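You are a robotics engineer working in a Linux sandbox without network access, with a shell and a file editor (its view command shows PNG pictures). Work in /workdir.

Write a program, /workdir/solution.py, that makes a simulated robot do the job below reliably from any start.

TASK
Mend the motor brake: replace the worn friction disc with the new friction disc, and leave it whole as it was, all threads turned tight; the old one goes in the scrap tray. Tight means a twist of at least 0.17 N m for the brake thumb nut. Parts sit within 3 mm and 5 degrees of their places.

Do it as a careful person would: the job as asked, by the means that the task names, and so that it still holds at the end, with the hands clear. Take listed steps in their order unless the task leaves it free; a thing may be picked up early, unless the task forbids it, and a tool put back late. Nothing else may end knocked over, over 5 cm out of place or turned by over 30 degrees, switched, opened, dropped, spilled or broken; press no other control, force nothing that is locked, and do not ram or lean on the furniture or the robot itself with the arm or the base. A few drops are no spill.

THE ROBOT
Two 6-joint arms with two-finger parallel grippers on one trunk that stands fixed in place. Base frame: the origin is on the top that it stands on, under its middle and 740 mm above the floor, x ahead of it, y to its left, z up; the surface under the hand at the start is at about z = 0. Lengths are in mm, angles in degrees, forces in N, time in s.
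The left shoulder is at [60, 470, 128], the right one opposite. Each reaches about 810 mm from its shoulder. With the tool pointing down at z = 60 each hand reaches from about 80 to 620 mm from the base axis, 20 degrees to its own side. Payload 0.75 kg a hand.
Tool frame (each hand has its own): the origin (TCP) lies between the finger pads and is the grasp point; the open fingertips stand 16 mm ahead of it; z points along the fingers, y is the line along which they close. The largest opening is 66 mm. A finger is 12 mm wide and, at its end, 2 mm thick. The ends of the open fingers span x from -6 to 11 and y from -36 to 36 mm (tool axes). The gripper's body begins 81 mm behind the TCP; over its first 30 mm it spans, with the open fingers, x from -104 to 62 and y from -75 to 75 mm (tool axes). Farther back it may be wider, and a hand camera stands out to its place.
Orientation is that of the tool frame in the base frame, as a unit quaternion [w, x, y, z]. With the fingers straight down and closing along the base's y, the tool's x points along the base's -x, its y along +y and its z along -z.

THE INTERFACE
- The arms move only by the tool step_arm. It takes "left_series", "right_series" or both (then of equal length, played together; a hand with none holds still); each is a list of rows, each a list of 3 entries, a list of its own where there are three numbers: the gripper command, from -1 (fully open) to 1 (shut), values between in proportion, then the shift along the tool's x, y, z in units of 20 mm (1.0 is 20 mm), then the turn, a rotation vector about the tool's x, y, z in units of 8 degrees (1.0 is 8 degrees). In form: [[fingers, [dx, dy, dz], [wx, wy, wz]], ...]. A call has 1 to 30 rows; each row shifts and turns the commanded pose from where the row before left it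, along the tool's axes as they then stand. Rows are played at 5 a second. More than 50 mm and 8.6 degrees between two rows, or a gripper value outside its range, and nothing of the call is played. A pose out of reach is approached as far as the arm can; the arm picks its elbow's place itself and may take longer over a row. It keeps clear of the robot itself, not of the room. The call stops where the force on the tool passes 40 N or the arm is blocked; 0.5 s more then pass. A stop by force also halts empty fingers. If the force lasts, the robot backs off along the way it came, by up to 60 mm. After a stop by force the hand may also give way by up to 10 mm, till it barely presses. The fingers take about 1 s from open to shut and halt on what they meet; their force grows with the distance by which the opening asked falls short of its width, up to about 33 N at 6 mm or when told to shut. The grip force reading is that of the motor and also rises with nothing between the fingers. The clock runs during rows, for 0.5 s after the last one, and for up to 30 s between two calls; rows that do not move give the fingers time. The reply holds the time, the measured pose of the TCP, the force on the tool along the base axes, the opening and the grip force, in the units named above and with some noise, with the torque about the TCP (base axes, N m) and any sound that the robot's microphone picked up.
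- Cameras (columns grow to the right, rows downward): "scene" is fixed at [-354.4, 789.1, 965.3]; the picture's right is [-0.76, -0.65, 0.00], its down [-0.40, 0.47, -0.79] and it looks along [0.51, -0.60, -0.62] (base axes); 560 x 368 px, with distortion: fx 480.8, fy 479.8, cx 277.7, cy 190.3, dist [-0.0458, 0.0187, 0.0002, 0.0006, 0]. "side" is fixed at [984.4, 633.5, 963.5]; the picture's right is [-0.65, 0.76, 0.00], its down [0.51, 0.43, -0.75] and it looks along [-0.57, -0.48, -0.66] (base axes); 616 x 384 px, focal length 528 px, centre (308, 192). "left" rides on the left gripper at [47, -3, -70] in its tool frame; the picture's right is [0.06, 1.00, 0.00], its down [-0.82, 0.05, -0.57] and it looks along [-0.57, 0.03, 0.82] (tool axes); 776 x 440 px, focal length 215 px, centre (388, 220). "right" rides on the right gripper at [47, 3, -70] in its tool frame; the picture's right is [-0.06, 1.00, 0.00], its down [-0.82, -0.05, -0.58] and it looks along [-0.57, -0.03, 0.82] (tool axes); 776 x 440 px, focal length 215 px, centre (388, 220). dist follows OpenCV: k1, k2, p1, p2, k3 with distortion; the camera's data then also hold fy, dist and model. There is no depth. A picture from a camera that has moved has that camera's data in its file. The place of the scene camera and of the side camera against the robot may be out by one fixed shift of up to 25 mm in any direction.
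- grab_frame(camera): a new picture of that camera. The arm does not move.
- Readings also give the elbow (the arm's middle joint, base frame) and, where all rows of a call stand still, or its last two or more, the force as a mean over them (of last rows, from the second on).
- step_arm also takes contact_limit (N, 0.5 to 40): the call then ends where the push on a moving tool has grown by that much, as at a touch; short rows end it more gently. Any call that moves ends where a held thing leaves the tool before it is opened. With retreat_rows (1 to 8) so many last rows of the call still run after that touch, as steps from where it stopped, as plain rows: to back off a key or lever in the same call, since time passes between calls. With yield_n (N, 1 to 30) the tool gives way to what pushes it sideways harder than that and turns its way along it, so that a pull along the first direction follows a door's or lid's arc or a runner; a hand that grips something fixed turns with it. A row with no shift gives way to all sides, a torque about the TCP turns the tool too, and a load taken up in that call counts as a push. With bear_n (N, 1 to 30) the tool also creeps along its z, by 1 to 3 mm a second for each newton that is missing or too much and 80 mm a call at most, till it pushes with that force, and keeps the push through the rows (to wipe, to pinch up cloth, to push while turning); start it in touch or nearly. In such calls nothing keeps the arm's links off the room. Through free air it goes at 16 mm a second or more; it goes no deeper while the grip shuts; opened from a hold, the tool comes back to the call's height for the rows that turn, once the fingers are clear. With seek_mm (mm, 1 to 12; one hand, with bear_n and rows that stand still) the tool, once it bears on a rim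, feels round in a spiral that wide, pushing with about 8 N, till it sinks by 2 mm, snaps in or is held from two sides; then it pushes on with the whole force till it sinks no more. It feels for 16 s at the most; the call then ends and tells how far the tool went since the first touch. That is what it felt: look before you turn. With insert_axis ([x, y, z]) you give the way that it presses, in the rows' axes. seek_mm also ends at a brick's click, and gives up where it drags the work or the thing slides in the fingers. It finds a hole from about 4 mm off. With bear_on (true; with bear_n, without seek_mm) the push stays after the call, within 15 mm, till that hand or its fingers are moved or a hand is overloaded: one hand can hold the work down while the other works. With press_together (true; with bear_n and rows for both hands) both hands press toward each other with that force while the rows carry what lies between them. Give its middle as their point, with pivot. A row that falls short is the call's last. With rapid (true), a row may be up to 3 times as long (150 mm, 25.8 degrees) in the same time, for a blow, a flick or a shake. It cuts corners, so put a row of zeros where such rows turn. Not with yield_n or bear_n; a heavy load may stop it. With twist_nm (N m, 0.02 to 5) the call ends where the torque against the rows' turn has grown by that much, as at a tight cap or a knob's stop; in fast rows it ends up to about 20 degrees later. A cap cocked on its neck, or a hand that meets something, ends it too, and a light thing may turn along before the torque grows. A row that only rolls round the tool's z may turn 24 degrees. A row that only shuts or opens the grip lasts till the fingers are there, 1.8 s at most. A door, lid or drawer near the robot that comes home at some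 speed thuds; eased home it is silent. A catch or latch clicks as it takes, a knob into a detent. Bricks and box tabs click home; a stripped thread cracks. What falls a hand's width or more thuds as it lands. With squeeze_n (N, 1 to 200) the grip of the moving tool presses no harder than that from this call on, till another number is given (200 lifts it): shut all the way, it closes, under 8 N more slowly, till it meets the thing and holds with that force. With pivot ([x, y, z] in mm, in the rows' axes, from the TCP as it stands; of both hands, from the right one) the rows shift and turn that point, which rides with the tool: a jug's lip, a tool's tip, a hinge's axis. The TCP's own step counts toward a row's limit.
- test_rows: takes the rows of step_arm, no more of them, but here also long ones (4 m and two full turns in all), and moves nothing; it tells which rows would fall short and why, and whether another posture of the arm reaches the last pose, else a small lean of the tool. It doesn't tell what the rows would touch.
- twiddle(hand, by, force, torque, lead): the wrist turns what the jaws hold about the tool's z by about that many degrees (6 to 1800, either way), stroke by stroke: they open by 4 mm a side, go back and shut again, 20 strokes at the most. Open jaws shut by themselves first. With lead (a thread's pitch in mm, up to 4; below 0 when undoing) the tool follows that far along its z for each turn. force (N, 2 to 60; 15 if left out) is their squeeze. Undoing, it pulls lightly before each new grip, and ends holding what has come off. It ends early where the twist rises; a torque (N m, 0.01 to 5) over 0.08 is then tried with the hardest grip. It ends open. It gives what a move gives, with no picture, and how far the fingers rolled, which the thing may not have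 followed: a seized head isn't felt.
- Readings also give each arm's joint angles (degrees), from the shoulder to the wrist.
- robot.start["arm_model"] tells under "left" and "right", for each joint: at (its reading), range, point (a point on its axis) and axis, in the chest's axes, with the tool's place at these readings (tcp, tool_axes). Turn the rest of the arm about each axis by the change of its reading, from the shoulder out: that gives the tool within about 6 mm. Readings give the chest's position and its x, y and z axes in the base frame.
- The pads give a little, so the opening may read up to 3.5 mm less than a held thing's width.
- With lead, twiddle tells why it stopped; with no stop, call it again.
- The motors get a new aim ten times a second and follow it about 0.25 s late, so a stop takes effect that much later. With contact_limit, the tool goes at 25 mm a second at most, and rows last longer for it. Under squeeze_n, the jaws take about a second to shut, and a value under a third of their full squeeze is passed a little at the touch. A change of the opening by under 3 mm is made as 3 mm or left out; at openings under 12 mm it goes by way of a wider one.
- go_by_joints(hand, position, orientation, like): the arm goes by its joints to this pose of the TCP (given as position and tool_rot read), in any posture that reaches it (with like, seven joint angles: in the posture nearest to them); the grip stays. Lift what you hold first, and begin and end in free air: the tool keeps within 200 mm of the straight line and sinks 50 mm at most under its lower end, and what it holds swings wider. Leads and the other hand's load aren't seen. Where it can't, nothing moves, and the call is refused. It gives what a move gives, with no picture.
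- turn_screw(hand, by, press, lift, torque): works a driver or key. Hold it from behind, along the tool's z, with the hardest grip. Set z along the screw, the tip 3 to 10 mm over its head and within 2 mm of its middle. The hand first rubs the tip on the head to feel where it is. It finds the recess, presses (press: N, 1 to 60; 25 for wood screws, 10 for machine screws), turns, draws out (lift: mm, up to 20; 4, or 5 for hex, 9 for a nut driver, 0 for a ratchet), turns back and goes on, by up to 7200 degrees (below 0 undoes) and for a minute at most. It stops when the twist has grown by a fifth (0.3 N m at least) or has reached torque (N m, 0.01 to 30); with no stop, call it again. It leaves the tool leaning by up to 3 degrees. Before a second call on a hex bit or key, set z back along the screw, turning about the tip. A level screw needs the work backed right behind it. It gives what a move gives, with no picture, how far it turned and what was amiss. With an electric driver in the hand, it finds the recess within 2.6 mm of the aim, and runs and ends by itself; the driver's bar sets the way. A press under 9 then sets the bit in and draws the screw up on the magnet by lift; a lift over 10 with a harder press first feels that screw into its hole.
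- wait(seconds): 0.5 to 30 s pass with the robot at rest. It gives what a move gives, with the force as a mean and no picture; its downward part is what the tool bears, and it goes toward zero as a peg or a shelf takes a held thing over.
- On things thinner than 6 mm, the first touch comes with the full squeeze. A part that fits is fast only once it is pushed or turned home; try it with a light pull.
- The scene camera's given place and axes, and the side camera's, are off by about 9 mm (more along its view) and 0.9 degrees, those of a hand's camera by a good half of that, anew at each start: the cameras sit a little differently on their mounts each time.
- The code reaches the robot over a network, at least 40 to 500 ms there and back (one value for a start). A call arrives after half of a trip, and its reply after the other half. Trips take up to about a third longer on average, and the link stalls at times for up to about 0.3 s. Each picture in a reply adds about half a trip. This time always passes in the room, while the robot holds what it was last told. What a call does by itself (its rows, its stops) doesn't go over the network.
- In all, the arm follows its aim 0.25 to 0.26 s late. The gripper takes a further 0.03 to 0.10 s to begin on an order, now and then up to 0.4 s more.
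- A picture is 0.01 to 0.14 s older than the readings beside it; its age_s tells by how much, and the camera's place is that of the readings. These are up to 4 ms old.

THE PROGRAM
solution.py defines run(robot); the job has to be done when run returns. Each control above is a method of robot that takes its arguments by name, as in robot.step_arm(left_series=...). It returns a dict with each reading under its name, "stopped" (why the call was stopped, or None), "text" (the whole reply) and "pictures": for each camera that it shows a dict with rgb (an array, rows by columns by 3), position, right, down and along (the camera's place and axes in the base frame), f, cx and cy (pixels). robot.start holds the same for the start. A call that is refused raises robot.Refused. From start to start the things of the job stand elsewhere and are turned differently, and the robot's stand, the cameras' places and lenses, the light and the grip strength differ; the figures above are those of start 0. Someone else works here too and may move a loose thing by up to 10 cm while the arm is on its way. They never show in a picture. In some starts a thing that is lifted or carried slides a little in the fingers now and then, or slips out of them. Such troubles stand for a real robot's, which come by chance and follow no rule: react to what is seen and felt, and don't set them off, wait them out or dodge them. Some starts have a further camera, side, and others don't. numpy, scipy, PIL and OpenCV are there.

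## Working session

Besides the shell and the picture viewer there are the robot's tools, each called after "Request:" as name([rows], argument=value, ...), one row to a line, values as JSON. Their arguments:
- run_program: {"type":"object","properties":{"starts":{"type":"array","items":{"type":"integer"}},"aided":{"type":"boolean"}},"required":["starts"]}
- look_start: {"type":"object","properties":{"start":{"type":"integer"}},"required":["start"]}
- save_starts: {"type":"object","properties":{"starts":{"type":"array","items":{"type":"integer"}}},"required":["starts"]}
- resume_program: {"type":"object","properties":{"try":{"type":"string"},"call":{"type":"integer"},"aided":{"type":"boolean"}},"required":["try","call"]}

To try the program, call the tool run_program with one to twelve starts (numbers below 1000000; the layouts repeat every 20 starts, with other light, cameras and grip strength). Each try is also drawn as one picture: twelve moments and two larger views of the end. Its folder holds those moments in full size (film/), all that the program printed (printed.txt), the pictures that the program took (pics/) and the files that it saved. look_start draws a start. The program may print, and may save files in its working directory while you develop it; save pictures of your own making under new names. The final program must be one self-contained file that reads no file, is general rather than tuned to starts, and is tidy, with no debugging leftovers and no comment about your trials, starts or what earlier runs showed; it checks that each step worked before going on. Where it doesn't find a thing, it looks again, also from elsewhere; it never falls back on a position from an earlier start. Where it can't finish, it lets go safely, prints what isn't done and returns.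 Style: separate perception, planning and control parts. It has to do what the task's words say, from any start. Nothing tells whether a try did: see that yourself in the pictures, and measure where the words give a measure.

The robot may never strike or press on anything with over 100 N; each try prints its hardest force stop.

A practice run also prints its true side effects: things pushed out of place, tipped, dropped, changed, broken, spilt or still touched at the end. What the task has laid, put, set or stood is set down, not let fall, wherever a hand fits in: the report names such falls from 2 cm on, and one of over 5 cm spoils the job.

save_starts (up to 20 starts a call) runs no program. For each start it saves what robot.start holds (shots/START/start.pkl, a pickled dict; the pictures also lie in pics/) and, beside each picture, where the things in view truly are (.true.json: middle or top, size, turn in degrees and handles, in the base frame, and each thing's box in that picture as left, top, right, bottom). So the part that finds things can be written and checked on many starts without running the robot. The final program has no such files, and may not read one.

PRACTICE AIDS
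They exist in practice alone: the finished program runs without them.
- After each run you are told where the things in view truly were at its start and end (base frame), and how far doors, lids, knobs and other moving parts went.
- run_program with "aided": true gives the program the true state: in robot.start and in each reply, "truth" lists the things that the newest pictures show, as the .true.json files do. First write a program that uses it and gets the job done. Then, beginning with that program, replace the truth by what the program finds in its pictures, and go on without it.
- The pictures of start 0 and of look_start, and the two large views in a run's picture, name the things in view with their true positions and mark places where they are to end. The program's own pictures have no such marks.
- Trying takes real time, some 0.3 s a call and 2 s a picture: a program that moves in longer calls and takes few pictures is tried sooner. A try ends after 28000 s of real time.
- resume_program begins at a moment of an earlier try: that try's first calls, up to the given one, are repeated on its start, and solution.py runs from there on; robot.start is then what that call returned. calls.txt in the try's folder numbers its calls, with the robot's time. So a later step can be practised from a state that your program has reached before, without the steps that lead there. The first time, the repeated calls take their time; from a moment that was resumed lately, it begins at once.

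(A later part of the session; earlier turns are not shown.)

```bash
cd /workdir && cat src/d_plan.py src/e_ctl.py
```

```text
# ---------------------------------------------------------------------------
# Planning
# ---------------------------------------------------------------------------

DOWN = np.diag([-1., 1., -1.])
WRIST = np.array([0, 0, -200.])   # in the tool frame
ARM_REACH = 580.                  # farthest useful wrist from the shoulder
LOW_THINGS = 34.                  # height of what may lie about unseen
TILTS = (0, 7, 14, 20, 26, 32)
ROCKING = (-32, 46)               # the tilts between which the hand's body stays clear of the table
VIEWS = ((225, 320, 300), (125, 260, 290), (250, 170, 300), (310, 330, 300))   # of the left hand; the first is its rest


def hand_pose(position, heading, tilt=0.):
    """Fingers down, camera behind them as seen along `heading`, wrist leaning back by `tilt`."""
    return upright(*position, heading) @ twist(np.array([0, 0, 0, 0, -tilt, 0.])) @ frame((0, 0, 0), DOWN)


def view_pose(arm, number=0):
    return hand_pose(np.multiply(VIEWS[number], (1, arm.side, 1)), 0)


def heading_of(tool):
    return yaw_of(tool @ upright(yaw=90)) - 90


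def outward(arm, pose):
    """The heading from an arm's shoulder to a place."""
    return bearing(pose[:2, 3] - arm.chain.shoulder[:2])


def handy(arm, headings):
    """Whether the wrist gets to these headings from its usual ones by the shorter way."""
    return abs(headings + 45 * arm.side) < 130


def overlook(scene, arm, short):
    """A pose well above the brake and short of it, from which the camera shows it whole."""
    shoulder, heading = arm.chain.shoulder[:2], outward(arm, scene.brake)
    reach = min(norm(scene.brake[:2, 3] - shoulder), 510) - short
    return hand_pose(apply(upright(*shoulder, 0, heading), np.array([reach, 0, 225])), heading)


def nearest_turn(wanted, base, period):
    """The angle nearest to `wanted` among `base` and its repeats; `wanted` itself with no period."""
    return wanted + wrap(base - wanted, period) if period else wanted


def heading_at(scene, arm, part, pose):
    """Over a seat the fingers close across the line of the studs; elsewhere the hand points outward."""
    return nearest_turn(outward(arm, pose), yaw_of(scene.brake) + 90, 180 * scene.over_seat(part, pose))


def grasp_of(part, heading=90., tilt=0.):
    """The tool's pose in the frame of a part that it grips."""
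    return hand_pose((0, 0, part.pinch), heading, tilt) @ frame(-PINCH * (part.solids is not NUT, 1, 1))


def turned(scene, arm, part, grasp, pose):
    """A part's pose at a place, turned as suits the hand and, over its seat, the brake."""
    yaw = heading_at(scene, arm, part, pose) - heading_of(grasp)
    return upright(*pose[:3, 3], nearest_turn(yaw, yaw_of(pose), part.period * scene.over_seat(part, pose)))


def stretch(arm, grasp, poses):
    """Distance from the shoulder to the wrist while a part is carried over each of these poses."""
    wrists = poses[:, :3, :3] @ apply(grasp, WRIST) + poses[:, :3, 3] * (1, 1, 0) + (0, 0, SHAFT_TOP + 16)
    return norm(wrists - arm.chain.shoulder, axis=1)


def hand_points(opening):
    finger = FINGER_POINTS + (0, (opening - OPEN) / 2, 0)
    return np.vstack([BODY_POINTS, finger, finger * (1, -1, 1)])


def depths(heights, points, poses):
    """How far under the heights of a map some points lie, for each of these poses."""
    points = points @ poses[:, :3, :3].transpose(0, 2, 1) + poses[:, None, :3, 3]
    return heights[cell_of(points)] - np.maximum(points[..., 2], 0)


def hindrance(heights, part, grasp, poses):
    """How many points of the open hand would meet something, for each of these poses of a part."""
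    return (depths(heights, apply(grasp, hand_points(part.opening)), poses) > 0).sum(1)


def high_way(arm, goal, ceiling):
    """Tool poses that lead to a goal by way of a height at which nothing stands in the way."""
    return [raised(pose, ceiling - pose[2, 3]) for pose in (arm.tool, goal) if pose[2, 3] < ceiling - 3] + [goal]


def low_way(scene, arm, goal, ceiling):
    """Tool poses that carry the held part to a goal just clear of what stands in the way."""
    part, error = arm.held, gap(arm.tool, goal)
    shares = np.linspace(0, 1, 2 + int(max(norm(error[:2]) / 20, norm(error[3:]) / 6)))
    poses = np.array([between(arm.tool, goal, share) for share in shares])
    underside = np.vstack([np.c_[polygon(share * part.radius, 12), np.zeros(12)] for share in (0, .5, 1)])
    points = np.vstack([hand_points(part.width), apply(arm.hold, underside)])
    heights = np.maximum(scene.heights(part, margin=16), LOW_THINGS) + 14
    needed = np.minimum(poses[:, 2, 3] + depths(heights, points, poses).max(1), ceiling)
    needed = np.maximum(needed, np.maximum(np.r_[poses[0, 2, 3], needed[:-1]], np.r_[needed[1:], goal[2, 3]]))
    needed = np.minimum(np.maximum.accumulate(needed), np.maximum.accumulate(needed[::-1])[::-1])
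    return [raised(pose, height - pose[2, 3]) for pose, height in zip(poses, needed)] + [goal]


def grips(scene, arms, part, pose, targets=(), tilts=TILTS):
    """Each arm that can take a part from a pose to the targets, with its best grasp; the easiest first."""
    seated, heights, options = scene.over_seat(part, pose), scene.heights(part), {}
    period = 180 if part.tipped % 180 else part.period
    for arm in arms:
        easiest = heading_at(scene, arm, part, pose)
        for turn, tilt in grid((0,) if seated else span(90, 15), tilts):
            heading = nearest_turn(easiest + turn, yaw_of(pose) + 90, period)
            grasp = grasp_of(part, heading - yaw_of(pose), tilt)
            poses = np.array([pose, *(turned(scene, arm, part, grasp, target) for target in targets)])
            need = stretch(arm, grasp, poses).max()
            if need < ARM_REACH and handy(arm, heading) and abs(heading - easiest) < 140:
                cost = tilt + need / 100 + abs(heading - easiest) / 10
                cost += 0 if seated else 12 * hindrance(heights, part, grasp, poses[:1])[0]
                if arm not in options or cost < options[arm][0]:
                    options[arm] = cost, grasp
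    if not options:
        raise Trouble(f"no arm reaches the {part.name}")
    return [(arm, options[arm][1]) for arm in sorted(options, key=lambda arm: options[arm][0])]


def turner(scene, arms, nut):
    """The arm and the grasp for turning a nut on its stud."""
    return grips(scene, arms, nut, scene.pose_of(nut), tilts=(0,))[0]


def parking(scene, arm, part, grasps, turns=span(90, 30), taken=()):
    """A pose for a part on bare table, with room for the hand in these grasps, or None.

    The hand's heading there is one of `turns` away from the outward one.
    """
    bare = np.pad(cv2.medianBlur(scene.table[arm.hand].astype(np.uint8), 3), 1)
    room = CELL * cv2.distanceTransform(bare, cv2.DIST_L2, 5)[1:-1, 1:-1].ravel() - max(part.radius + 4, 30)
    others = [*taken, *((other.pose, other.radius) for other in scene.lying(part))]
    for pose, radius in [(scene.brake, 125), (np.eye(4), 135), *others]:
        room = np.minimum(room, norm(CELLS - pose[:2, 3], axis=1) - radius - max(part.radius + 15, 40))
    room = np.minimum(room, norm(CELLS - arm.chain.shoulder[:2], axis=1) - 195)
    options = grid(np.flatnonzero(room > 4)[::3], turns).astype(int)
    if not len(options):
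        return None
    places, room, turns = CELLS[options[:, 0]], room[options[:, 0]], options[:, 1]
    headings = bearing((places - arm.chain.shoulder[:2]).T) + turns
    poses = np.tile(np.eye(4), (len(places), 1, 1))
    poses[:, :2, 3] = places
    poses[:, :3, :3] = Rotation.from_rotvec(np.outer(headings - heading_of(grasps[0]), (0, 0, 1)), degrees=True).as_matrix()
    costs = norm(places - scene.brake[:2, 3], axis=1) / 10 + places[:, 0] / 20 + abs(turns) / 5 - 2 * np.minimum(room, 18)
    free, heights = handy(arm, headings), scene.heights(part, margin=16)
    for grasp in grasps:
        free &= (stretch(arm, grasp, poses) < ARM_REACH - 10) & (hindrance(heights, part, grasp, poses) == 0)
    return poses[free][costs[free].argmin()] if free.any() else None


def parking_beside_nuts(scene, arms, arm, part, grasp):
    """A parking pose that leaves room for the nuts that this arm has still to take off, or None."""
    taken = []
    for nut in scene.nuts:
        if nut.place == "brake" and nut is not part and turner(scene, arms, nut)[0] is arm:
            spot = parking(scene, arm, nut, [grasp_of(nut)], taken=taken)
            if spot is None:
                return None
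            taken.append((spot, nut.radius))
    return parking(scene, arm, part, [grasp], taken=taken)


# ---------------------------------------------------------------------------
# Control
# ---------------------------------------------------------------------------

STILL = np.zeros(6)


class Arm:
    """One arm with its gripper and camera.

    A soft joint sags under load and stops short of its aim by a friction
    angle.  Every move leads each joint by both, and by what is still missing.
    """

    STIFFNESS = np.array([5., 2.4, 4.5, .6, 1.5, .2])   # N m for each degree
    SHOULDER_PLAY = .45   # smaller turns are left to the other joints, since the shoulder sticks most

    def __init__(self, robot, hand, alignment):
        self.robot, self.hand, self.alignment = robot, hand, alignment
        self.side = 1 if hand == "left" else -1
        self.chain = Chain(robot.start, hand)
        self.held = self.hold = None   # the part in the fingers, and its pose in the tool frame
        self.take(robot.start)
        self.command, self.aim, self.missing = self.reading, self.joints, np.zeros(6)
        self.fingers, self.travelled = -1., 0.
        self.mount = self.given_mount = inv(self.reading) @ camera_pose(robot.start["pictures"][hand])
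        self.gains = np.ones(3)

    def take(self, reply):
        def read(key):
            return np.array(reply[f"{self.hand}_{key}"], float)

        self.reading = frame(read("position"), Rotation.from_quat(np.roll(read("tool_rot"), -1)).as_matrix())
        self.force, self.torque, self.width = read("ft_force"), read("ft_torque"), float(read("width"))
        self.stopped, self.text = reply["stopped"], reply["text"]
        joints = read("joint angles")[Chain.MOVING]
        pose, jacobian = self.chain.forward(joints)
        self.joints = joints + np.linalg.solve(jacobian.T @ jacobian + 3 * np.eye(6), jacobian.T @ gap(pose, self.reading))

    def order(self, control, **arguments):
        try:
            self.take(getattr(self.robot, control)(**arguments))
        except self.robot.Refused as refusal:
            raise Trouble(f"the {self.hand} arm refused a move: {refusal}") from None

    @property
    def tool(self):
        return self.chain.pose(self.joints + self.alignment.offsets(self.hand))

    @property
    def camera(self):
        return self.tool @ self.mount

    def calibrate(self, shot):
        """Take the camera's place from a picture of the open fingers, and its colour cast from the table."""
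        mount, quality = find_mount(Picture(shot), self.given_mount)
        note('mount',self.hand,quality)#DEV
        if quality > .75:
            self.mount, self.gains = mount, self.develop(shot, mount, np.ones(3)).white_balance()
        return quality > .75

    def shoot(self):
        shot = self.robot.grab_frame(camera=self.hand)["pictures"][self.hand]
        pose, jacobian = self.chain.forward(self.joints)
        error = gap(pose, camera_pose(shot) @ inv(self.given_mount)) * (1, 1, 1, 0, 0, 0)
        self.joints = self.joints + np.linalg.solve(jacobian.T @ jacobian + 3 * np.eye(6), jacobian.T @ error)
        return shot

    def develop(self, shot, mount, gains):
        picture = Picture(shot, gains)
        picture.blank_fingers(mount, self.width)
        return picture

    def picture(self, shot=None):
        return self.develop(shot or self.shoot(), self.mount, self.gains)

    def leads(self, joints, push=0.):
        """Leads of the joints that bear the load and push down with a force, and their friction angles."""
        levers = np.degrees(self.chain.forward(joints)[1][2]) / 1000
        load = (self.held.weight if self.held else 0) - push
        sag = np.array([0, .35 + 3.5 * levers[1], -.42, 0, 0, 0]) + load * levers / self.STIFFNESS
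        return sag + self.missing, np.array([.13, .25 - 1.7 * levers[1], .4, .18, .2, .15])

    def sync(self):
        """Give the robot an absolute aim in free air, so that its commanded pose is known."""
        self.missing = np.zeros(6)
        aim = self.joints + self.leads(self.joints)[0]
        pose = self.chain.pose(aim)
        self.order("go_by_joints", hand=self.hand, position=pose[:3, 3].tolist(), like=np.insert(self.joints, 2, 0).tolist(),
                   orientation=np.roll(Rotation.from_matrix(pose[:3, :3]).as_quat(), 1).tolist())
        self.command, self.aim = pose, aim

    def play(self, steps, **options):
        """Play rows of (fingers, step in the tool frame)."""
        for first in range(0, len(steps), 30):
            batch = steps[first:first + 30]
            rows = [[fingers, (step[:3] / 20).tolist(), (step[3:] / 8).tolist()] for fingers, step in batch]
            self.order("step_arm", **{self.hand + "_series": rows}, **options)
            for self.fingers, step in batch:
                self.command = self.command @ twist(step)
            if self.stopped:
                self.command = self.chain.pose(self.joints + self.leads(self.joints)[0])
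                break
        self.aim = self.chain.inverse(self.command, self.joints)
        if self.held and self.width < self.held.width - 9:
            part, self.held = self.held, None
            part.place, part.pose = "lost", levelled(self.tool @ self.hold)
            raise Trouble(f"the {part.name} has left the fingers")

    def follow(self, aims):
        steps, last = [], self.command
        for pose in map(self.chain.pose, aims):
            step = untwist(inv(last) @ pose)
            count = int(max(norm(step[:3]) / 48, norm(step[3:]) / 8.4)) + 1
            stations = [between(last, pose, share) for share in np.arange(count + 1) / count]
            steps += [(self.fingers, untwist(inv(a) @ b).round(6)) for a, b in zip(stations, stations[1:])]
            last = pose
        self.play(steps)

    def route(self, goals, step):
        """Joint angles along straight lines through the goals, each with the ways in which the joints last moved."""
        offsets = self.alignment.offsets(self.hand)
        start, joints, anchor, way, route = self.tool, self.joints, self.joints, np.zeros(6), []
        for goal in goals:
            error = gap(start, goal)
            count = int(max(norm(error[:3]) / step, norm(error[3:]) / 6)) + 1
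            for share in np.arange(1, count + 1) / count:
                pose = between(start, goal, share)
                exact = self.chain.inverse(pose, joints + offsets) - offsets
                turn = exact[1] - joints[1]
                if abs(turn) < self.SHOULDER_PLAY and turn * way[1] <= 0:
                    exact = self.chain.inverse(pose, joints + offsets, shoulder=False) - offsets
                joints = exact
                if norm(gap(self.chain.pose(joints + offsets), pose)) > 3 or joints[2] < 12:
                    raise Trouble(f"the {self.hand} arm cannot reach {goal[:3, 3].round()}")
                moves = abs(joints - anchor) > .04
                way, anchor = np.where(moves, np.sign(joints - anchor), way), np.where(moves, joints, anchor)
                route.append((joints, way))
            start = goal
        return route

    def go(self, *goals, step=25., free=True):
        """Move the tool in straight lines; `free` says that it will touch nothing."""
        route = self.route(goals, step)
        error = gap(self.tool, goals[-1])
        self.travelled += norm(error[:3]) + 3 * norm(error[3:])
        self.missing = self.missing * np.exp(-norm(error[:3]) / 40)
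        aims = []
        for joints, way in route:
            lead, friction = self.leads(joints)
            aims.append(joints + lead + way * friction)
        self.follow(aims + aims[-1:] * 2 + ([joints + lead] if free else []))
        if free and self.stopped:
            raise Trouble(f"the {self.hand} arm was stopped: {self.stopped}")
        if free:
            self.missing = np.clip(self.missing + .7 * (joints - self.joints) * abs(way), -1.2, 1.2)

    def settle(self, goal, slack=.6, step=8.):
        """Go to a pose and correct what is left over."""
        for _ in range(5):
            self.go(goal, step=step)
            error = gap(self.tool, goal)
            note('settle',error)#DEV
            if norm(error[:2]) < slack and abs(error[2]) < 1 + slack and abs(error[3:]).max() < 1:
                break

    def press(self, force, sway=0., turn=0.):
        """Push straight down (or pull up), sinking by a few mm for each N in free air.

        With `sway` and `turn` the tool circles and twists meanwhile.
        """
        lead, friction = self.leads(self.joints, force)
        aim = self.joints + lead + np.sign(force) * friction * (0, 1, 0, 0, 0, 0)
        aims = list(np.linspace(self.aim, aim, 2 + int(abs(aim - self.aim)[1] / .5))[1:])
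        rates = inv(self.chain.forward(self.joints)[1])
        for phase in np.arange(1, 17) * np.pi / 4 if sway else ():
            circling = np.array([sway * np.cos(phase), sway * np.sin(phase), 0, 0, 0, turn * np.sin(phase / 2)])
            aims.append(aim + rates @ circling)
        self.follow(aims + [aim] * 3)

    def ease(self):
        """Stop pushing, and stay."""
        aim = self.joints + self.leads(self.joints)[0]
        self.follow(np.linspace(self.aim, aim, 2 + int(abs(aim - self.aim)[1]))[1:])

    def open(self, opening):
        self.held = None
        self.play([(1 - 2 * opening / OPEN, STILL)] * 2)

    def shut(self, squeeze=200):
        self.play([(1., STILL)] * 2, squeeze_n=squeeze)

    def roll(self, angle, fingers, rate=23., **options):
        """Set the fingers, then turn the tool about its own axis."""
        count = int(abs(angle) / rate) + 1
        turn = np.array([0, 0, 0, 0, 0, angle / count])
        self.play([(fingers, STILL)] + [(fingers, turn)] * count + [(fingers, STILL)] * 2, **options)
```

```bash
cd /workdir && head -c 29000 src/f_job.py
```

```text
# ---------------------------------------------------------------------------
# The job
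# ---------------------------------------------------------------------------

STROKE = 104.      # of the wrist on a thumb nut; a longer one would bring a finger to the shaft
THREAD = 5.5       # length of thread that holds a nut, at 1 mm a turn
TIGHT, TWIST_AIM = .17, .25   # the twist asked for on a nut, and the one aimed at
TRIES = 8          # for each step


class Job:
    def __init__(self, robot):
        self.scene = Scene()
        self.arms = [Arm(robot, hand, self.scene.alignment) for hand in ("left", "right")]
        self.start_shots = robot.start["pictures"]
        self.surveyed, self.retries = False, 0

    # Getting about and looking

    def safe_height(self, arm):
        """The height of the TCP at which the hand and its load pass over the brake."""
        return self.scene.clear + (arm.tool[2, 3] - (arm.tool @ arm.hold)[2, 3] if arm.held else 16)

    def travel(self, arm, goal, height=0.):
        """Pass over everything to the place `height` above a tool pose."""
        goal, ceiling = raised(goal, height), self.safe_height(arm)
        if norm(gap(arm.tool, goal)[:2]) < 12 and norm(gap(arm.tool, goal)[3:]) < 20:
            arm.go(goal)
        elif arm.held:
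            arm.go(*low_way(self.scene, arm, goal, ceiling), step=22)
        else:
            arm.go(*high_way(arm, goal, ceiling), step=32)

    def rest(self, arm):
        if norm(gap(arm.tool, view_pose(arm))) > 40:
            self.travel(arm, view_pose(arm))

    def make_way(self, arm):
        for other in self.arms:
            if other is not arm:
                self.rest(other)

    def look_about(self, arms, finds):
        """Take pictures from one viewpoint after another till `finds(arm, picture)` gives something."""
        for number in np.roll(range(len(VIEWS)), -max(0, self.retries - 1)):
            for arm in arms:
                self.make_way(arm)
                if norm(gap(arm.tool, view_pose(arm, number))) > 30:
                    self.travel(arm, view_pose(arm, number))
                picture = arm.picture()
                if self.surveyed:
                    self.scene.see_table(arm, picture)
                found = finds(arm, picture)
                if found is not None and found is not False:
                    return found
        return None

    def look(self, arm):
        """Measure the hand against the brake, and the held part against the hand."""
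        for retry in (False, True):
            if retry:
                arm.go(raised(arm.tool, 10), step=6, free=False)
            picture = arm.picture()
            if arm.held:
                self.scene.see_held(arm, picture)
            if self.scene.see_brake(arm, picture):
                return picture
        raise Trouble("the brake was not recognised")

    def survey(self):
        for arm in self.arms:
            arm.sync()
            calibrated = arm.calibrate(self.start_shots[arm.hand])
            self.rest(arm)
            if not calibrated and not self.look_about([arm], lambda arm, _: arm.calibrate(arm.shoot())):
                raise Trouble(f"the {arm.hand} camera does not show its fingers clearly")
        if not self.look_about(self.arms, self.scene.find_brake):
            raise Trouble("the brake was not found")
        for arm in self.arms:
            self.make_way(arm)
            for distance in (60, 110, 20):
                self.travel(arm, overlook(self.scene, arm, distance))
                picture = arm.picture()
                if self.scene.find_brake(arm, picture):
                    self.scene.see_table(arm, picture)
                    break
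            else:
                raise Trouble(f"the {arm.hand} camera does not show the brake")
        self.surveyed = True
        self.locate_tray()
        self.locate(self.scene.new)

    def locate(self, part):
        """Find a part whose place is not known."""
        scene, seat = self.scene, self.scene.brake @ part.seat
        if part.pose is not None and norm(gap(part.pose, seat)[:2]) < 70:
            arm, grasp = grips(scene, self.arms, part, seat)[0]
            self.make_way(arm)
            self.travel(arm, seat @ grasp, scene.clear + 6 - seat[2, 3] - part.pinch)
            picture = arm.picture()
            scene.see_brake(arm, picture)
            lift = scene.see_on_brake(arm, picture, part, np.arange(0, SHAFT_TOP + 2 - seat[2, 3], 4))
            if lift is not None:
                part.place, part.lift, part.tipped = "brake", lift * (lift > 2), 0
                return
        arms = sorted(self.arms, key=lambda arm: 0 if part.pose is None else -arm.side * part.pose[1, 3])
        if not self.look_about(arms, lambda arm, picture: scene.find_part(arm, picture, part)):
            part.misses.clear()
            raise Trouble(f"the {part.name} was not found")

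    def locate_tray(self):
        if not self.look_about(self.arms[::-1], self.scene.find_tray):
            raise Trouble("the scrap tray was not found")

    # Gripping and letting go

    def grip(self, arm, part):
        pose = self.scene.pose_of(part)
        arm.shut()
        note('grip',part.name,arm.width)#DEV
        if not -3.5 < arm.width - part.width < 1.5:
            arm.open(part.opening)
            part.pose = pose
            part.lose()
            raise Trouble(f"the fingers missed the {part.name}")
        arm.held, arm.hold, part.place, part.misses = part, inv(arm.tool) @ pose, "hand", []
        arm.hold[1, 3] = 0

    def release(self, arm, place, height):
        """Let go, and lift the fingers by `height`."""
        part = arm.held
        arm.ease()
        part.place, part.pose = place, levelled(arm.tool @ arm.hold)
        arm.open(part.width + 6 if place == "tray" else part.opening)
        arm.go(raised(arm.tool, height), step=10, free=False)
        arm.open(OPEN)

    def reach_onto_brake(self, arm, part, grasp):
        """Bring the open fingers to just over a part on the brake."""
        scene = self.scene
        self.make_way(arm)
        for height in (scene.clear + 4 - scene.pose_of(part)[2, 3] - part.pinch, part.height - part.pinch + 16):
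            self.travel(arm, scene.pose_of(part) @ grasp, height)
            self.look(arm)
        arm.open(part.opening)

    def draw_off(self, arm):
        """Slide the held part up and off the brake."""
        scene, part = self.scene, arm.held
        for force in (7, 12, 17, 22, 27, 31) if part is scene.fan else ():
            arm.press(-force)
            note('pull',force,self.lift(arm),arm.force)#DEV
            if self.lift(arm) > 5:
                break
        top = scene.clearance(part)
        for _ in range(3):
            arm.go(self.seat_goal(arm, top), step=6, free=False)
            note('lifted',self.lift(arm)-top,arm.force)#DEV
            if self.lift(arm) > top - 10:
                self.look(arm)
                return
            arm.press(-6, sway=2, turn=3)
        self.release(arm, "brake", 20)
        raise Trouble(f"the {part.name} does not come off")

    def lift(self, arm):
        """Height of the held part over its seat."""
        return (arm.tool @ arm.hold)[2, 3] - arm.held.seat[2, 3]

    def take_off(self, arm, part, grasp):
        self.reach_onto_brake(arm, part, grasp)
        if part in self.scene.nuts:
            self.unscrew(arm, part, grasp)
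        else:
            arm.settle(self.scene.pose_of(part) @ grasp)
            self.grip(arm, part)
        self.draw_off(arm)

    def pick_up(self, arm, part, grasp):
        planned, tipped = part.pose, abs(part.tipped)
        self.make_way(arm)
        for height, reach in ((75 + 15 * (self.retries % 3), 30), (part.height - part.pinch + 16, 8)):
            self.travel(arm, part.pose @ grasp, height)
            if not self.scene.see_part(arm, arm.picture(), part, reach):
                part.lose()
                raise Trouble(f"the {part.name} is not where it was")
            if abs(part.tipped) != tipped or part.tipped % 180 and abs(gap(planned, part.pose)[5]) > 30:
                raise Trouble(f"the {part.name} lies another way than it seemed")
        arm.open(part.opening)
        arm.settle(raised(part.pose @ grasp, 4), slack=1.)
        arm.go(part.pose @ grasp, step=4, free=False)
        self.grip(arm, part)
        arm.go(raised(arm.tool, 25), step=8)

    def lower(self, arm, goal):
        """Sink toward a tool pose till the held part is borne; return how far over it that is."""
        arm.go(raised(goal, 4), step=7, free=False)
        stalls = 0
        while stalls < 2 and arm.tool[2, 3] > goal[2, 3] - 15:
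            height = arm.tool[2, 3] - goal[2, 3]
            arm.go(raised(goal, height - 5), step=2.6, free=False)
            note('put',gap(goal,arm.tool),arm.force)#DEV
            if arm.tool[2, 3] - goal[2, 3] > height - 1.5:
                stalls += 1 + (height < 2.5 and arm.force[2] > 8)
        return arm.tool[2, 3] - goal[2, 3]

    def touch_down(self, arm, spot):
        """Bring the held part to rest on a spot."""
        goal = spot @ inv(arm.hold)
        self.travel(arm, goal, 25)
        if self.lower(arm, goal) > 9:
            raise Trouble(f"something lies where the {arm.held.name} was to go")

    def leave(self, arm, spot, place):
        """Let go of a part that rests on a spot, and see that it stays."""
        part = arm.held
        self.release(arm, place, part.height + 22)
        part.pose[2, 3] = spot[2, 3]
        if not self.scene.see_part(arm, arm.picture(), part, 10):
            part.place = "lost"
            raise Trouble(f"the {part.name} does not lie where it was put")

    def turn_up(self, nut):
        """Set a fallen nut upright by quarter turns on the table, gripping it anew for each."""
        scene = self.scene
        for arm, grasp in grips(scene, self.arms, nut, nut.pose):
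            heading = heading_of(grasp)
            grasps = [grasp_of(nut, heading, tilt) for tilt in ROCKING]
            spot = self.look_about([arm], lambda arm, _: parking(scene, arm, nut, grasps, (-120, -90, -60, 60, 90, 120)))
            if spot is not None:
                break
        else:
            raise Trouble(f"there is no room to turn the {nut.name} over")
        self.pick_up(arm, nut, grasp)
        self.touch_down(arm, spot)
        place, tilt = levelled(arm.tool @ arm.hold), 180 - lean_of(grasp)
        way = -1 if nut.tipped * wrap(heading) > 0 else 1
        tilts, grasps = ROCKING[::way], grasps[::way]
        for rise in (0, 3)[-abs(nut.tipped) // 90:]:
            arm.ease()
            nut.place, nut.pose = "lost", place
            arm.open(nut.width + 8)
            arm.go(*(raised(place, rise + 5) @ grasp_of(nut, heading, t) for t in np.linspace(tilt, tilts[0], 5)))
            arm.settle(raised(place, rise) @ grasps[0], slack=1.)
            self.grip(arm, nut)
            arm.go(*(raised(place, 18) @ grasp_of(nut, heading, t) for t in np.linspace(*tilts, 5)), step=8)
            self.lower(arm, raised(place, 3) @ grasps[1])
            tilt = tilts[1]
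        self.release(arm, "lost", 50)
        nut.pose, nut.tipped = spot, 0
        self.travel(arm, spot @ grasp_of(nut, heading), 50)
        if scene.see_part(arm, arm.picture(), nut, 25):
            nut.place = "table"
        if nut.place == "lost" or nut.tipped:
            raise Trouble(f"the {nut.name} did not come to stand upright")

    # Thumb nuts

    def stroke(self, arm, nut, way, squeeze):
        """Turn a nut once, open the fingers and turn back; return the twist at the end of the turn."""
        arm.roll(way * STROKE, 1., squeeze_n=squeeze)
        twist_read, width = way * arm.torque[2], arm.width
        note('stroke',twist_read,width,gap(self.scene.pose_of(nut),arm.tool@frame((0,0,12+nut.pinch)))[:3],arm.force)#DEV
        arm.roll(-way * STROKE, 1 - 2 * (nut.width + 10) / OPEN)
        if abs(width - nut.width + 1) > 2.5:
            raise Trouble(f"the fingers missed the {nut.name}")
        nut.lift = float(np.clip(nut.lift - way * STROKE / 360, 0, THREAD))
        return twist_read

    def wind_up(self, arm, nut, grasp, way):
        """Set the open fingers round a nut, turned back by half a stroke."""
        arm.settle(self.scene.pose_of(nut) @ grasp @ upright(yaw=-way * STROKE / 2))

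    def unscrew(self, arm, nut, grasp):
        """Undo a nut till it follows a light pull, and keep hold of it."""
        for rounds in (0, 1, 1, 1, 2, 2) if nut.lift else (int(THREAD / (4 * STROKE / 360)) + 1, 1, 1, 2):
            for _ in range(rounds):
                self.wind_up(arm, nut, grasp, -1)
                for _ in range(4):
                    self.stroke(arm, nut, -1, 200)
            arm.settle(self.scene.pose_of(nut) @ grasp)
            self.grip(arm, nut)
            before = self.lift(arm)
            arm.press(-6)
            note('free?',self.lift(arm)-before)#DEV
            if self.lift(arm) > before + 2.5:
                return
            arm.ease()
            arm.open(nut.opening)
            nut.place = "brake"
        raise Trouble(f"the {nut.name} does not come free")

    def twist_up(self, arm, nut, grasp, friction):
        """Turn a nut in small steps with the hardest grip; return the twist that it bore."""
        arm.settle(self.scene.pose_of(nut) @ grasp @ upright(yaw=-20), slack=.5)
        arm.shut()
        twists = [0.]
        while len(twists) < 8 and np.mean(twists[-2:]) < TWIST_AIM and twists[-1] < TWIST_AIM + .07:
            arm.roll(6, 1.)
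            twists.append(arm.torque[2] - friction)
        note('twists',np.array(twists),friction,arm.width)#DEV
        arm.ease()
        arm.open(nut.width + 10)
        return max(np.convolve(twists, [.5, .5]).max(), max(twists) - .07)

    def tighten(self, nut):
        arm, grasp = turner(self.scene, self.arms, nut)
        self.reach_onto_brake(arm, nut, grasp)
        running, borne = [], 0.
        for _ in range(10):
            if borne < .1:
                self.wind_up(arm, nut, grasp, 1)
                running += [self.stroke(arm, nut, 1, 10) for _ in range(4)]
            if nut.lift == 0:
                last, borne = borne, self.twist_up(arm, nut, grasp, np.clip(np.median(running), .04, .1))
                if borne >= TWIST_AIM or min(last, borne) >= TIGHT + .02:
                    break
        arm.go(raised(arm.tool, 22), step=10, free=False)
        arm.open(OPEN)
        note('tight',borne)#DEV
        self.check_seat(arm, nut, 0)
        if borne < TIGHT:
            nut.lift = 0 if borne > .1 else THREAD
            raise Trouble(f"the {nut.name} does not get tight")

    # Putting a part on the brake

    def seat_goal(self, arm, lift):
        """The tool's pose that has the held part at a height over its seat."""
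        grasp = inv(arm.hold)
        return turned(self.scene, arm, arm.held, grasp, raised(self.scene.brake @ arm.held.seat, lift)) @ grasp

    def work_down(self, arm, lift, force=4):
        """Press the held part down to `lift`, wiggling it where it catches; give up where it slides aside."""
        sway = 0.
        for _ in range(8):
            before = self.lift(arm)
            if norm(gap(arm.tool, self.seat_goal(arm, 0))[:2]) > 3.2:
                return False
            if before < lift or sway > 3:
                break
            arm.press(force, sway, 1.5 * sway)
            note('press',sway,lift,gap(self.seat_goal(arm,0),arm.tool),arm.force)#DEV
            sway = 0. if self.lift(arm) < before - 1.5 else sway + 1.2
        return before < lift

    def lead_past(self, arm, edge):
        """Bring the held part down past an edge that lies `edge` over its seat."""
        for _ in range(4):
            arm.go(self.seat_goal(arm, edge + 9), step=6, free=False)
            self.look(arm)
            for _ in range(7):
                arm.go(self.seat_goal(arm, edge + 3), step=4, free=self.lift(arm) > edge + 1)
                error = gap(arm.tool, self.seat_goal(arm, edge + 3))
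                note('align',edge,error,arm.force)#DEV
                if norm(error[:2]) < .5 and error[2] > -3 or self.lift(arm) < edge - 3:
                    break
            if self.work_down(arm, edge - 3):
                return
        raise Trouble(f"the {arm.held.name} does not go on")

    def put_on(self, arm):
        scene, part = self.scene, arm.held
        self.travel(arm, self.seat_goal(arm, scene.clearance(part)))
        self.look(arm)
        for edge in part.edges:
            self.lead_past(arm, edge - part.seat[2, 3])
        lift = THREAD if part in scene.nuts else 0.
        if self.lift(arm) > lift + 7:
            arm.go(self.seat_goal(arm, lift + 3), step=4, free=False)
        if not self.work_down(arm, lift + 3, 5):
            raise Trouble(f"the {part.name} does not reach its seat")
        arm.press(6)
        note('seated',gap(self.seat_goal(arm,0),arm.tool),arm.force)#DEV
        if part is scene.fan:
            self.snap_home(arm)
        part.lift = lift
        self.release(arm, "brake", part.height - part.pinch + 18)
        self.check_seat(arm, part, lift)

    def check_seat(self, arm, part, lift):
        """See that a part sits on the brake at this height over its seat."""
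        for _ in range(2):
            seen = self.scene.see_on_brake(arm, self.look(arm), part, (lift, lift + 4, lift + 8))
            note('check',part.name,seen)#DEV
            if seen is not None and abs(seen - lift) < (3.5 if part in self.scene.nuts else 2):
                return
            arm.go(raised(arm.tool, 15), step=8)
        if seen is None:
            part.place, part.pose = "lost", self.scene.pose_of(part)
        else:
            part.lift = max(seen, 0)
        raise Trouble(f"the {part.name} does not sit right")

    def snap_home(self, arm):
        """Press the fan on ever harder till it snaps; with no such sound, try it with a light pull."""
        for force in (10, 14, 18, 22, 25, 28, 31):
            arm.press(force)
            note('snap',force,gap(self.seat_goal(arm,0),arm.tool),arm.force)#DEV
            if "snap" in arm.text:
                return
            if arm.stopped:
                break
        arm.ease()
        before = self.lift(arm)
        arm.press(-4)
        note('fast?',self.lift(arm)-before)#DEV
        if self.lift(arm) > before + 2:
            raise Trouble("the fan does not snap on")

    # The steps

    def holder(self, part):
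        return next(arm for arm in self.arms if arm.held is part)

    def options(self, part, targets=()):
        """The arms and grasps for taking a part from where it is, once it is found and the right way up."""
        if part.place == "lost":
            self.locate(part)
        if part.tipped:
            self.turn_up(part)
        if part.place == "brake" and part in self.scene.nuts:
            return [turner(self.scene, self.arms, part)]
        try:
            return grips(self.scene, self.arms, part, self.scene.pose_of(part), targets)
        except Trouble:
            if part.place == "table":
                part.lose()
            raise

    def take(self, arm, part, grasp):
        (self.take_off if part.place == "brake" else self.pick_up)(arm, part, grasp)

    def fetch(self, part, target):
        """Have a part in a hand that can bring it to `target`."""
        if part.place != "hand":
            arm, grasp = self.options(part, [target])[0]
            self.take(arm, part, grasp)
        return self.holder(part)

    def set_aside(self, part):
        scene, held = self.scene, part.place == "hand"
        for arm, grasp in [(self.holder(part), inv(self.holder(part).hold))] if held else self.options(part):
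            spot = self.look_about([arm], lambda arm, _: parking_beside_nuts(scene, self.arms, arm, part, grasp))
            if spot is not None:
                break
        else:
            raise Trouble(f"there is no room to lay down the {part.name}")
        if not held:
            self.take(arm, part, grasp)
        self.touch_down(arm, spot)
        self.leave(arm, spot, "table")

    def scrap(self, part):
        scene = self.scene
        if self.retries:
            self.locate_tray()
        if part.place == "lost":
            self.locate(part)
        if scene.in_tray(part):
            part.place = "tray"
            return
        arm = self.fetch(part, scene.tray)
        for _ in range(3):
            spot = turned(scene, arm, part, inv(arm.hold), scene.tray)
            self.travel(arm, spot @ inv(arm.hold), 130)
            picture = arm.picture()
            scene.see_held(arm, picture)
            if not scene.find_tray(arm, picture):
                raise Trouble("the scrap tray is not where it was")
            if norm(gap(spot, scene.tray)[:2]) < 20:
                break
        spot = turned(scene, arm, part, inv(arm.hold), scene.tray)
        self.touch_down(arm, spot)
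        self.leave(arm, spot, "tray")

    def refit(self, part):
        scene = self.scene
        if not (part in scene.nuts and part.place == "brake" and part.lift < 3):
            self.put_on(self.fetch(part, scene.brake @ part.seat))
        if part in scene.nuts:
            self.tighten(part)

    def steps(self):
        """What there is to do, in order: its words, the routine and the part."""
        scene = self.scene
        covers = [scene.fan, *scene.nuts, scene.magnet, scene.armature]
        return [*((f"take off the {part.name}", self.set_aside, part) for part in covers),
                ("put the worn disc in the scrap tray", self.scrap, scene.worn),
                *((f"fit the {part.name}", self.refit, part) for part in [scene.new, *covers[::-1]])]

    def recover(self):
        """After a trouble, lift the hands into free air."""
        for arm in self.arms:
            if arm.held:
                arm.shut()
            else:
                arm.open(min(OPEN, arm.width + 14))
            if self.safe_height(arm) > arm.tool[2, 3] + 3:
                arm.go(raised(arm.tool, self.safe_height(arm) - arm.tool[2, 3]), step=8, free=False)
            if not arm.held:
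                arm.open(OPEN)
            arm.sync()

    def attempt(self, routine, *arguments):
        """Try a routine again and again till it works; return whether it did."""
        for self.retries in range(TRIES):
            try:
                if self.retries:
                    self.recover()
                routine(*arguments)
                mark(routine.__name__+' '+(arguments[0].name if arguments else ''))#DEV
                return True
            except Trouble as trouble:
                print(f"Trouble: {trouble}.")
                note('TROUBLE',trouble);mark('trouble')#DEV
        return False

    def stand_clear(self):
        """Lay down whatever is held, and draw the hands back."""
        for arm in self.arms:
            if arm.held:
                self.set_aside(arm.held)
        for arm in self.arms:
            self.rest(arm)

    def mend(self):
        steps = self.steps()
        if self.attempt(self.survey):
            while steps and self.attempt(*steps[0][1:]):
                steps.pop(0)
        if steps:
            print("Not done: " + "; ".join(step[0] for step in steps) + ".")
            self.attempt(self.recover)
        if not self.attempt(self.stand_clear):
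            print("Not done: draw the hands clear.")


def run(robot):
    Job(robot).mend()
```

```bash
cd /workdir && cat src/z_dev.py && cat lib.py && cat mo.py && cat ed.py && cat ev.sh && cat sm.sh && ls runs | tail -30 && cat res.py && cat src/x_drop.py
```

```text
# ---- development hooks
import pickle,os,traceback,copy,base64,time
np.set_printoptions(precision=2,suppress=True,linewidth=220)
DEV=dict(n=0,calls=0,t=0,truth=None,pics=[],mov=[],job=None,last=None,marks={})
NOTES=open('notes.txt','w')
def note(*a):
    print('%d|%.0f'%(DEV['calls'],DEV['t']),*[('%.2f'%x if isinstance(x,(float,np.floating)) else x) for x in a],file=NOTES,flush=True)
def show(solids,pose,picture):
    if picture.idx<0:return
    rows=picture.edges(solids,pose);u,_=picture.trace(rows,pose);DEV['pics'][picture.idx]['fits'].append((u[picture.clear(u)].astype(np.float32),pose))
def mark(tag):
    note('MARK',tag,'cpu %.0f'%time.process_time())
    j=DEV['job'];s=j.scene
    DEV['marks'][DEV['calls']]=(tag,copy.deepcopy(dict(state=s.alignment.state,cov=s.alignment.covariance,tray=s.tray,table=s.table,covered=s.covered,arms=[{k:v for k,v in a.__dict__.items() if k not in('robot','alignment','chain','held')} for a in j.arms],held=[a.held and a.held.name for a in j.arms],parts=[(p.place,p.pose,p.lift,p.tipped) for p in s.parts])))
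def restore(j,st):
    s=j.scene;s.alignment.state,s.alignment.covariance,s.tray,s.table=st['state'],st['cov'],st['tray'],st['table']
    for a,d,h in zip(j.arms,st['arms'],st['held']):a.__dict__.update(d);a.held=next((p for p in s.parts if p.name==h),None)
    for p,(pl,po,li,*t) in zip(s.parts,st['parts']):p.place,p.pose,p.lift,p.tipped=pl,po,li,(t or [0])[0]
    s.covered=st.get('covered',~(st['table']['left']|st['table']['right']));j.surveyed=True
class Spy:
    def __init__(s,r):s.r=r;s.start=r.start;s.Refused=r.Refused
    def __getattr__(s,n):
        def f(**k):
            o=getattr(s.r,n)(**k);DEV['calls']+=1;DEV['t']=o.get('time_s',DEV['t']);DEV['truth']=o.get('truth',DEV['truth'])
            if n=='grab_frame':
                p=o['pictures'][k['camera']];DEV['pics'].append(dict(call=DEV['calls'],hand=k['camera'],png=cv2.imencode('.png',p['rgb'])[1],fits=[],truth=o.get('truth')))
            else:
                if o['stopped']:note('STOPPED',o['stopped'])
                for l in o['text'].split('\n'):
                    if any(w in l.lower() for w in('sound','heard','click','thud','crack')):note('TEXT',l)
            return o
        return f
_pinit=Picture.__init__
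def _pi(s,*a,**k):_pinit(s,*a,**k);s.idx=len(DEV['pics'])-1
Picture.__init__=_pi
_apic=Arm.picture
def _ap(s,*a):
    p=_apic(s,*a);DEV['pics'][-1].update(tool=s.tool,mount=s.mount,width=s.width,gains=s.gains,joints=s.joints,brake=s.alignment.brake,held=s.held and s.held.name,hold=s.hold);note('pic',p.idx,s.hand,s.tool[:3,3]);return p
Arm.picture=_ap
_jinit=Job.__init__
def _ji(s,r):_jinit(s,r);DEV['job']=s
Job.__init__=_ji
MAIN=run
def run(robot):
    try:MAIN(Spy(robot))
    except Exception:
        note(traceback.format_exc());print(traceback.format_exc()[-600:])
    finally:
        pickle.dump(dict(pics=DEV['pics'],marks=DEV['marks'],model=robot.start.get('arm_model'),chest=robot.start.get('chest position')),open('dev.pkl','wb'))
import pickle,glob,numpy as np,cv2,re
src=''.join(open('src/'+f).read() for f in 'a_geom.py b_models.py c_see.py c_scene.py d_plan.py'.split())
def note(*a):pass
def show(*a):pass
exec(src)
np.set_printoptions(precision=2,suppress=True,linewidth=200)
_C={}
def load(d):
    if d not in _C:_C[d]=pickle.load(open(glob.glob('runs/'+d)[0]+'/dev.pkl','rb'))
    return _C[d]
_F={}
def intr(d,hand):
    import json
    if (d,hand) not in _F:
        f=sorted(glob.glob('runs/'+d+f'/pics/*{hand}.json'))
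        _F[d,hand]=json.load(open(f[0]))
    return _F[d,hand]
def pic(d,i):
    r=load(d)['pics'][i];j=intr(d,r['hand'])
    p=Picture(dict(rgb=cv2.imdecode(r['png'],1),f=j['f'],cx=j['cx'],cy=j['cy']),r['gains']);p.blank_fingers(r['mount'],r['width']);return p,r
def matches(d,name,kind='match'):
    "picture index and fit number of first fit of a part"
    out=[];idx=None;n=0
    for l in open('runs/'+d+'/notes.txt'):
        w=l.split()
        if len(w)>2 and w[1]=='pic':idx=int(w[2]);seen=False
        elif len(w)>2 and w[1]==kind and l.split(' ',2)[2].startswith(name) and not seen:out.append(idx);seen=True
    return out
def vis(p,sets,k=3,box=None):
    im=np.clip(255*(np.clip(p.image,0,255)/255)**.8,0,255).astype(np.uint8)[...,::-1]
    us=[p.trace(p.edges(s,pose),pose)[0] for s,pose in sets]
    c=us[0].mean(0).astype(int) if box is None else np.array(box[:2]);h=80 if box is None else box[2]
    im=cv2.copyMakeBorder(im,h,h,h,h,0)[c[1]:c[1]+2*h,c[0]:c[0]+2*h];im=cv2.resize(im,None,fx=k,fy=k,interpolation=cv2.INTER_CUBIC)
    for u,col in zip(us,[(0,0,255),(255,0,255),(0,255,255)]*5):
        for q in u:cv2.circle(im,tuple(np.round(((q-c+h+.5)*k-.5)*16).astype(int)),14,col,-1,cv2.LINE_AA,4)
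    return im[::-1,::-1]
def sheet(o,cols=3,f='v/a.png'):
    o=list(o)
    while len(o)%cols:o.append(o[0]*0)
    cv2.imwrite(f,np.vstack([np.hstack(o[i:i+cols]) for i in range(0,len(o),cols)]))
import cv2,numpy as np,pickle,sys,glob
# usage: mo.py run[_start] idx,.. [k] [x,y,w,h flipped] [cols] [nofit]
a=sys.argv[1].split('_');d=sorted(glob.glob(f'runs/{int(a[0]):03d}_'+(f'start{a[1]}' if len(a)>1 else '*')))[0];L=pickle.load(open(d+'/dev.pkl','rb'))['pics']
k=float(sys.argv[3]) if len(sys.argv)>3 else 1;x,y,w,h=eval(sys.argv[4]) if len(sys.argv)>4 else (0,0,776,440);cols=int(sys.argv[5]) if len(sys.argv)>5 else 2
o=[]
for i in eval('['+sys.argv[2]+']'):
    im=cv2.imdecode(L[i]['png'],1)[::-1,::-1,::-1][y:y+h,x:x+w];im=cv2.resize((255*(im/255.)**.8).astype(np.uint8),None,fx=k,fy=k,interpolation=cv2.INTER_CUBIC)
    for (u,_),c in zip(L[i]['fits'] if len(sys.argv)<7 else [],[(0,0,255),(255,0,255),(0,255,255),(255,255,0)]*9):
        for p in u:cv2.circle(im,tuple(np.round(((np.array([775-x,439-y])-p+.5)*k-.5)*16).astype(int)),14,c,-1,cv2.LINE_AA,4)
    cv2.putText(im,f'{i}',(4,16),0,.55,(0,255,255),1);o.append(im)
while len(o)%cols:o.append(o[0]*0)
cv2.imwrite('v/a.png',np.vstack([np.hstack(o[i:i+cols]) for i in range(0,len(o),cols)]))
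def sub(f,a,b,n=1):
    s=open('src/'+f).read();assert a in s,(f,a);open('src/'+f,'w').write(s.replace(a,b) if n==0 else s.replace(a,b,n))
def rep(f,a,z,b):
    s=open('src/'+f).read();i=s.index(a);j=s.index(z,i) if z else len(s);open('src/'+f,'w').write(s[:i]+b+s[j:])
#!/bin/bash
# ev.sh RUN_startS : compact event list
grep "INJECTED\|TROUBLE\|GONE\|[0-9] match\|MARK [^t]\|TEXT.*thud" runs/$1/notes.txt | awk '{ if ($2=="match"){q=0;for(i=3;i<=NF;i++) if($i ~ /^[01]\.[0-9][0-9]$/){q=$i;break}; if(q<0.56) next}; print}' | sed 's/thumb nut/nut/; s/  */ /g; s/(the readings.*//; s/ cpu.*//' | cut -c1-120
#!/bin/bash
for d in /workdir/runs/$1_*; do echo == $(basename $d); grep  "TROUBLE\|STOPPED\|TEXT\|Error\|twists\|tight \|check\|fast" $d/notes.txt | grep -v "MARK\|heard: pop" | cut -c1-150; tail -1 $d/notes.txt | cut -c1-100; done
015_start27
015_start36
015_start39
016_start21
017_start40
017_start42
017_start47
017_start50
017_start52
017_start59
018_start102
018_start106
018_start107
018_start108
018_start110
018_start112
018_start116
018_start119
019_start103
019_start104
019_start108
019_start109
019_start111
019_start113
019_start114
019_start115
019_start116
019_start117
019_start118
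019_start127
# usage: res.py RUN_startS call [code for remaining steps]  -> writes src/x_res.py
import sys,pickle,base64,zlib,glob,numpy as np
d=glob.glob('runs/'+sys.argv[1])[0];D=pickle.load(open(d+'/dev.pkl','rb'));call=int(sys.argv[2]);tag,st=D['marks'][call];print(tag)
if st['table']['left'].shape!=(155,280):st['table']={h:np.zeros((155,280),bool) for h in('left','right')};st['covered']=np.ones((155,280),bool)
b=base64.b85encode(zlib.compress(pickle.dumps((st,D['model'],D['chest'])))).decode()
open('src/x_res.py','w').write(f'''
def MAIN(robot):
    import zlib
    st,model,chest=pickle.loads(zlib.decompress(base64.b85decode({b!r})))
    start=dict(robot.start);start.update(arm_model=model);start['chest position']=chest
    start['pictures']={{h:dict(position=[0,0,0],right=[1,0,0],down=[0,1,0],along=[0,0,1]) for h in('left','right')}}
    for a in st['arms']:
        h=a['hand']
        for k,v in (('position',a['reading'][:3,3]),('tool_rot',np.roll(Rotation.from_matrix(a['reading'][:3,:3]).as_quat(),1)),('ft_force',a['force']),('ft_torque',a['torque']),('width',a['width']),('joint angles',np.insert(a['joints'],2,0))):start.setdefault(h+'_'+k,v)
    start.setdefault('stopped',None);start.setdefault('text','')
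    robot.start=start;j=Job(robot);restore(j,st);s=j.scene;DEV['calls']={call}
    for a in j.arms:
        if a.held and a.width<a.held.width-9:a.held.place,a.held.pose='lost',levelled(a.tool@a.hold);a.held=None
'''+''.join('    '+l+'\n' for l in sys.argv[3].split(';;')))

import random
TRIES=4
INJ=dict(part=None,left=0,done=set(),phase=0,p=1.)
_grip=Job.grip
def _g(s,arm,part):
    _grip(s,arm,part);key=(part.name,s.scene.worn.place=='tray')
    INJ['part']=None
    if key not in INJ['done'] and not part.tipped:INJ['part'],INJ['left'],INJ['key']=part,(random.uniform(15,300) if random.random()<INJ['p'] else 1e9),key
Job.grip=_g
_follow=Arm.follow;_go=Arm.go;_play=Arm.play
def _g2(s,*a,**k):
    INJ['go']=True
    try:_go(s,*a,**k)
    finally:INJ['go']=False
Arm.go=_g2
def _p(s,steps,**k):
    if INJ.get('go') and s.held is not None and s.held is INJ['part']:
        for i,(f,st) in enumerate(steps):
            INJ['left']-=norm(st[:3])
            if INJ['left']<0:
                INJ['done'].add(INJ['key']);INJ['part']=None;f=max(-1,1-2*(s.held.width+5)/OPEN);name=s.held.name
                steps=steps[:i]+[(f,t) for _,t in (steps[i:i+2]+[(0,STILL)])[:2]]+[(f,STILL)]+[(1.,STILL)]*6
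                try:_play(s,steps)
                finally:note('INJECTED',name,s.tool[:3,3]-s.alignment.brake[:3,3])
                return
    _play(s,steps,**k)
Arm.play=_p
def MAIN(robot):
    random.seed(int(robot.start['left_position'][0]*1000+robot.start['right_position'][1]*77)+SEED)
    j=Job(robot)
    if not j.attempt(j.survey):return
    ok=True
    for w,r,p in j.steps():
        if not ok and r==j.refit and p is not j.scene.new:break
        if not j.attempt(r,p):
            ok=False;note('GONE',p.name);print('GONE',p.name);j.attempt(j.recover)
            if p.place=='hand':j.holder(p).open(OPEN)
            p.place='gone'
    j.attempt(j.stand_clear)
SEED=1
```

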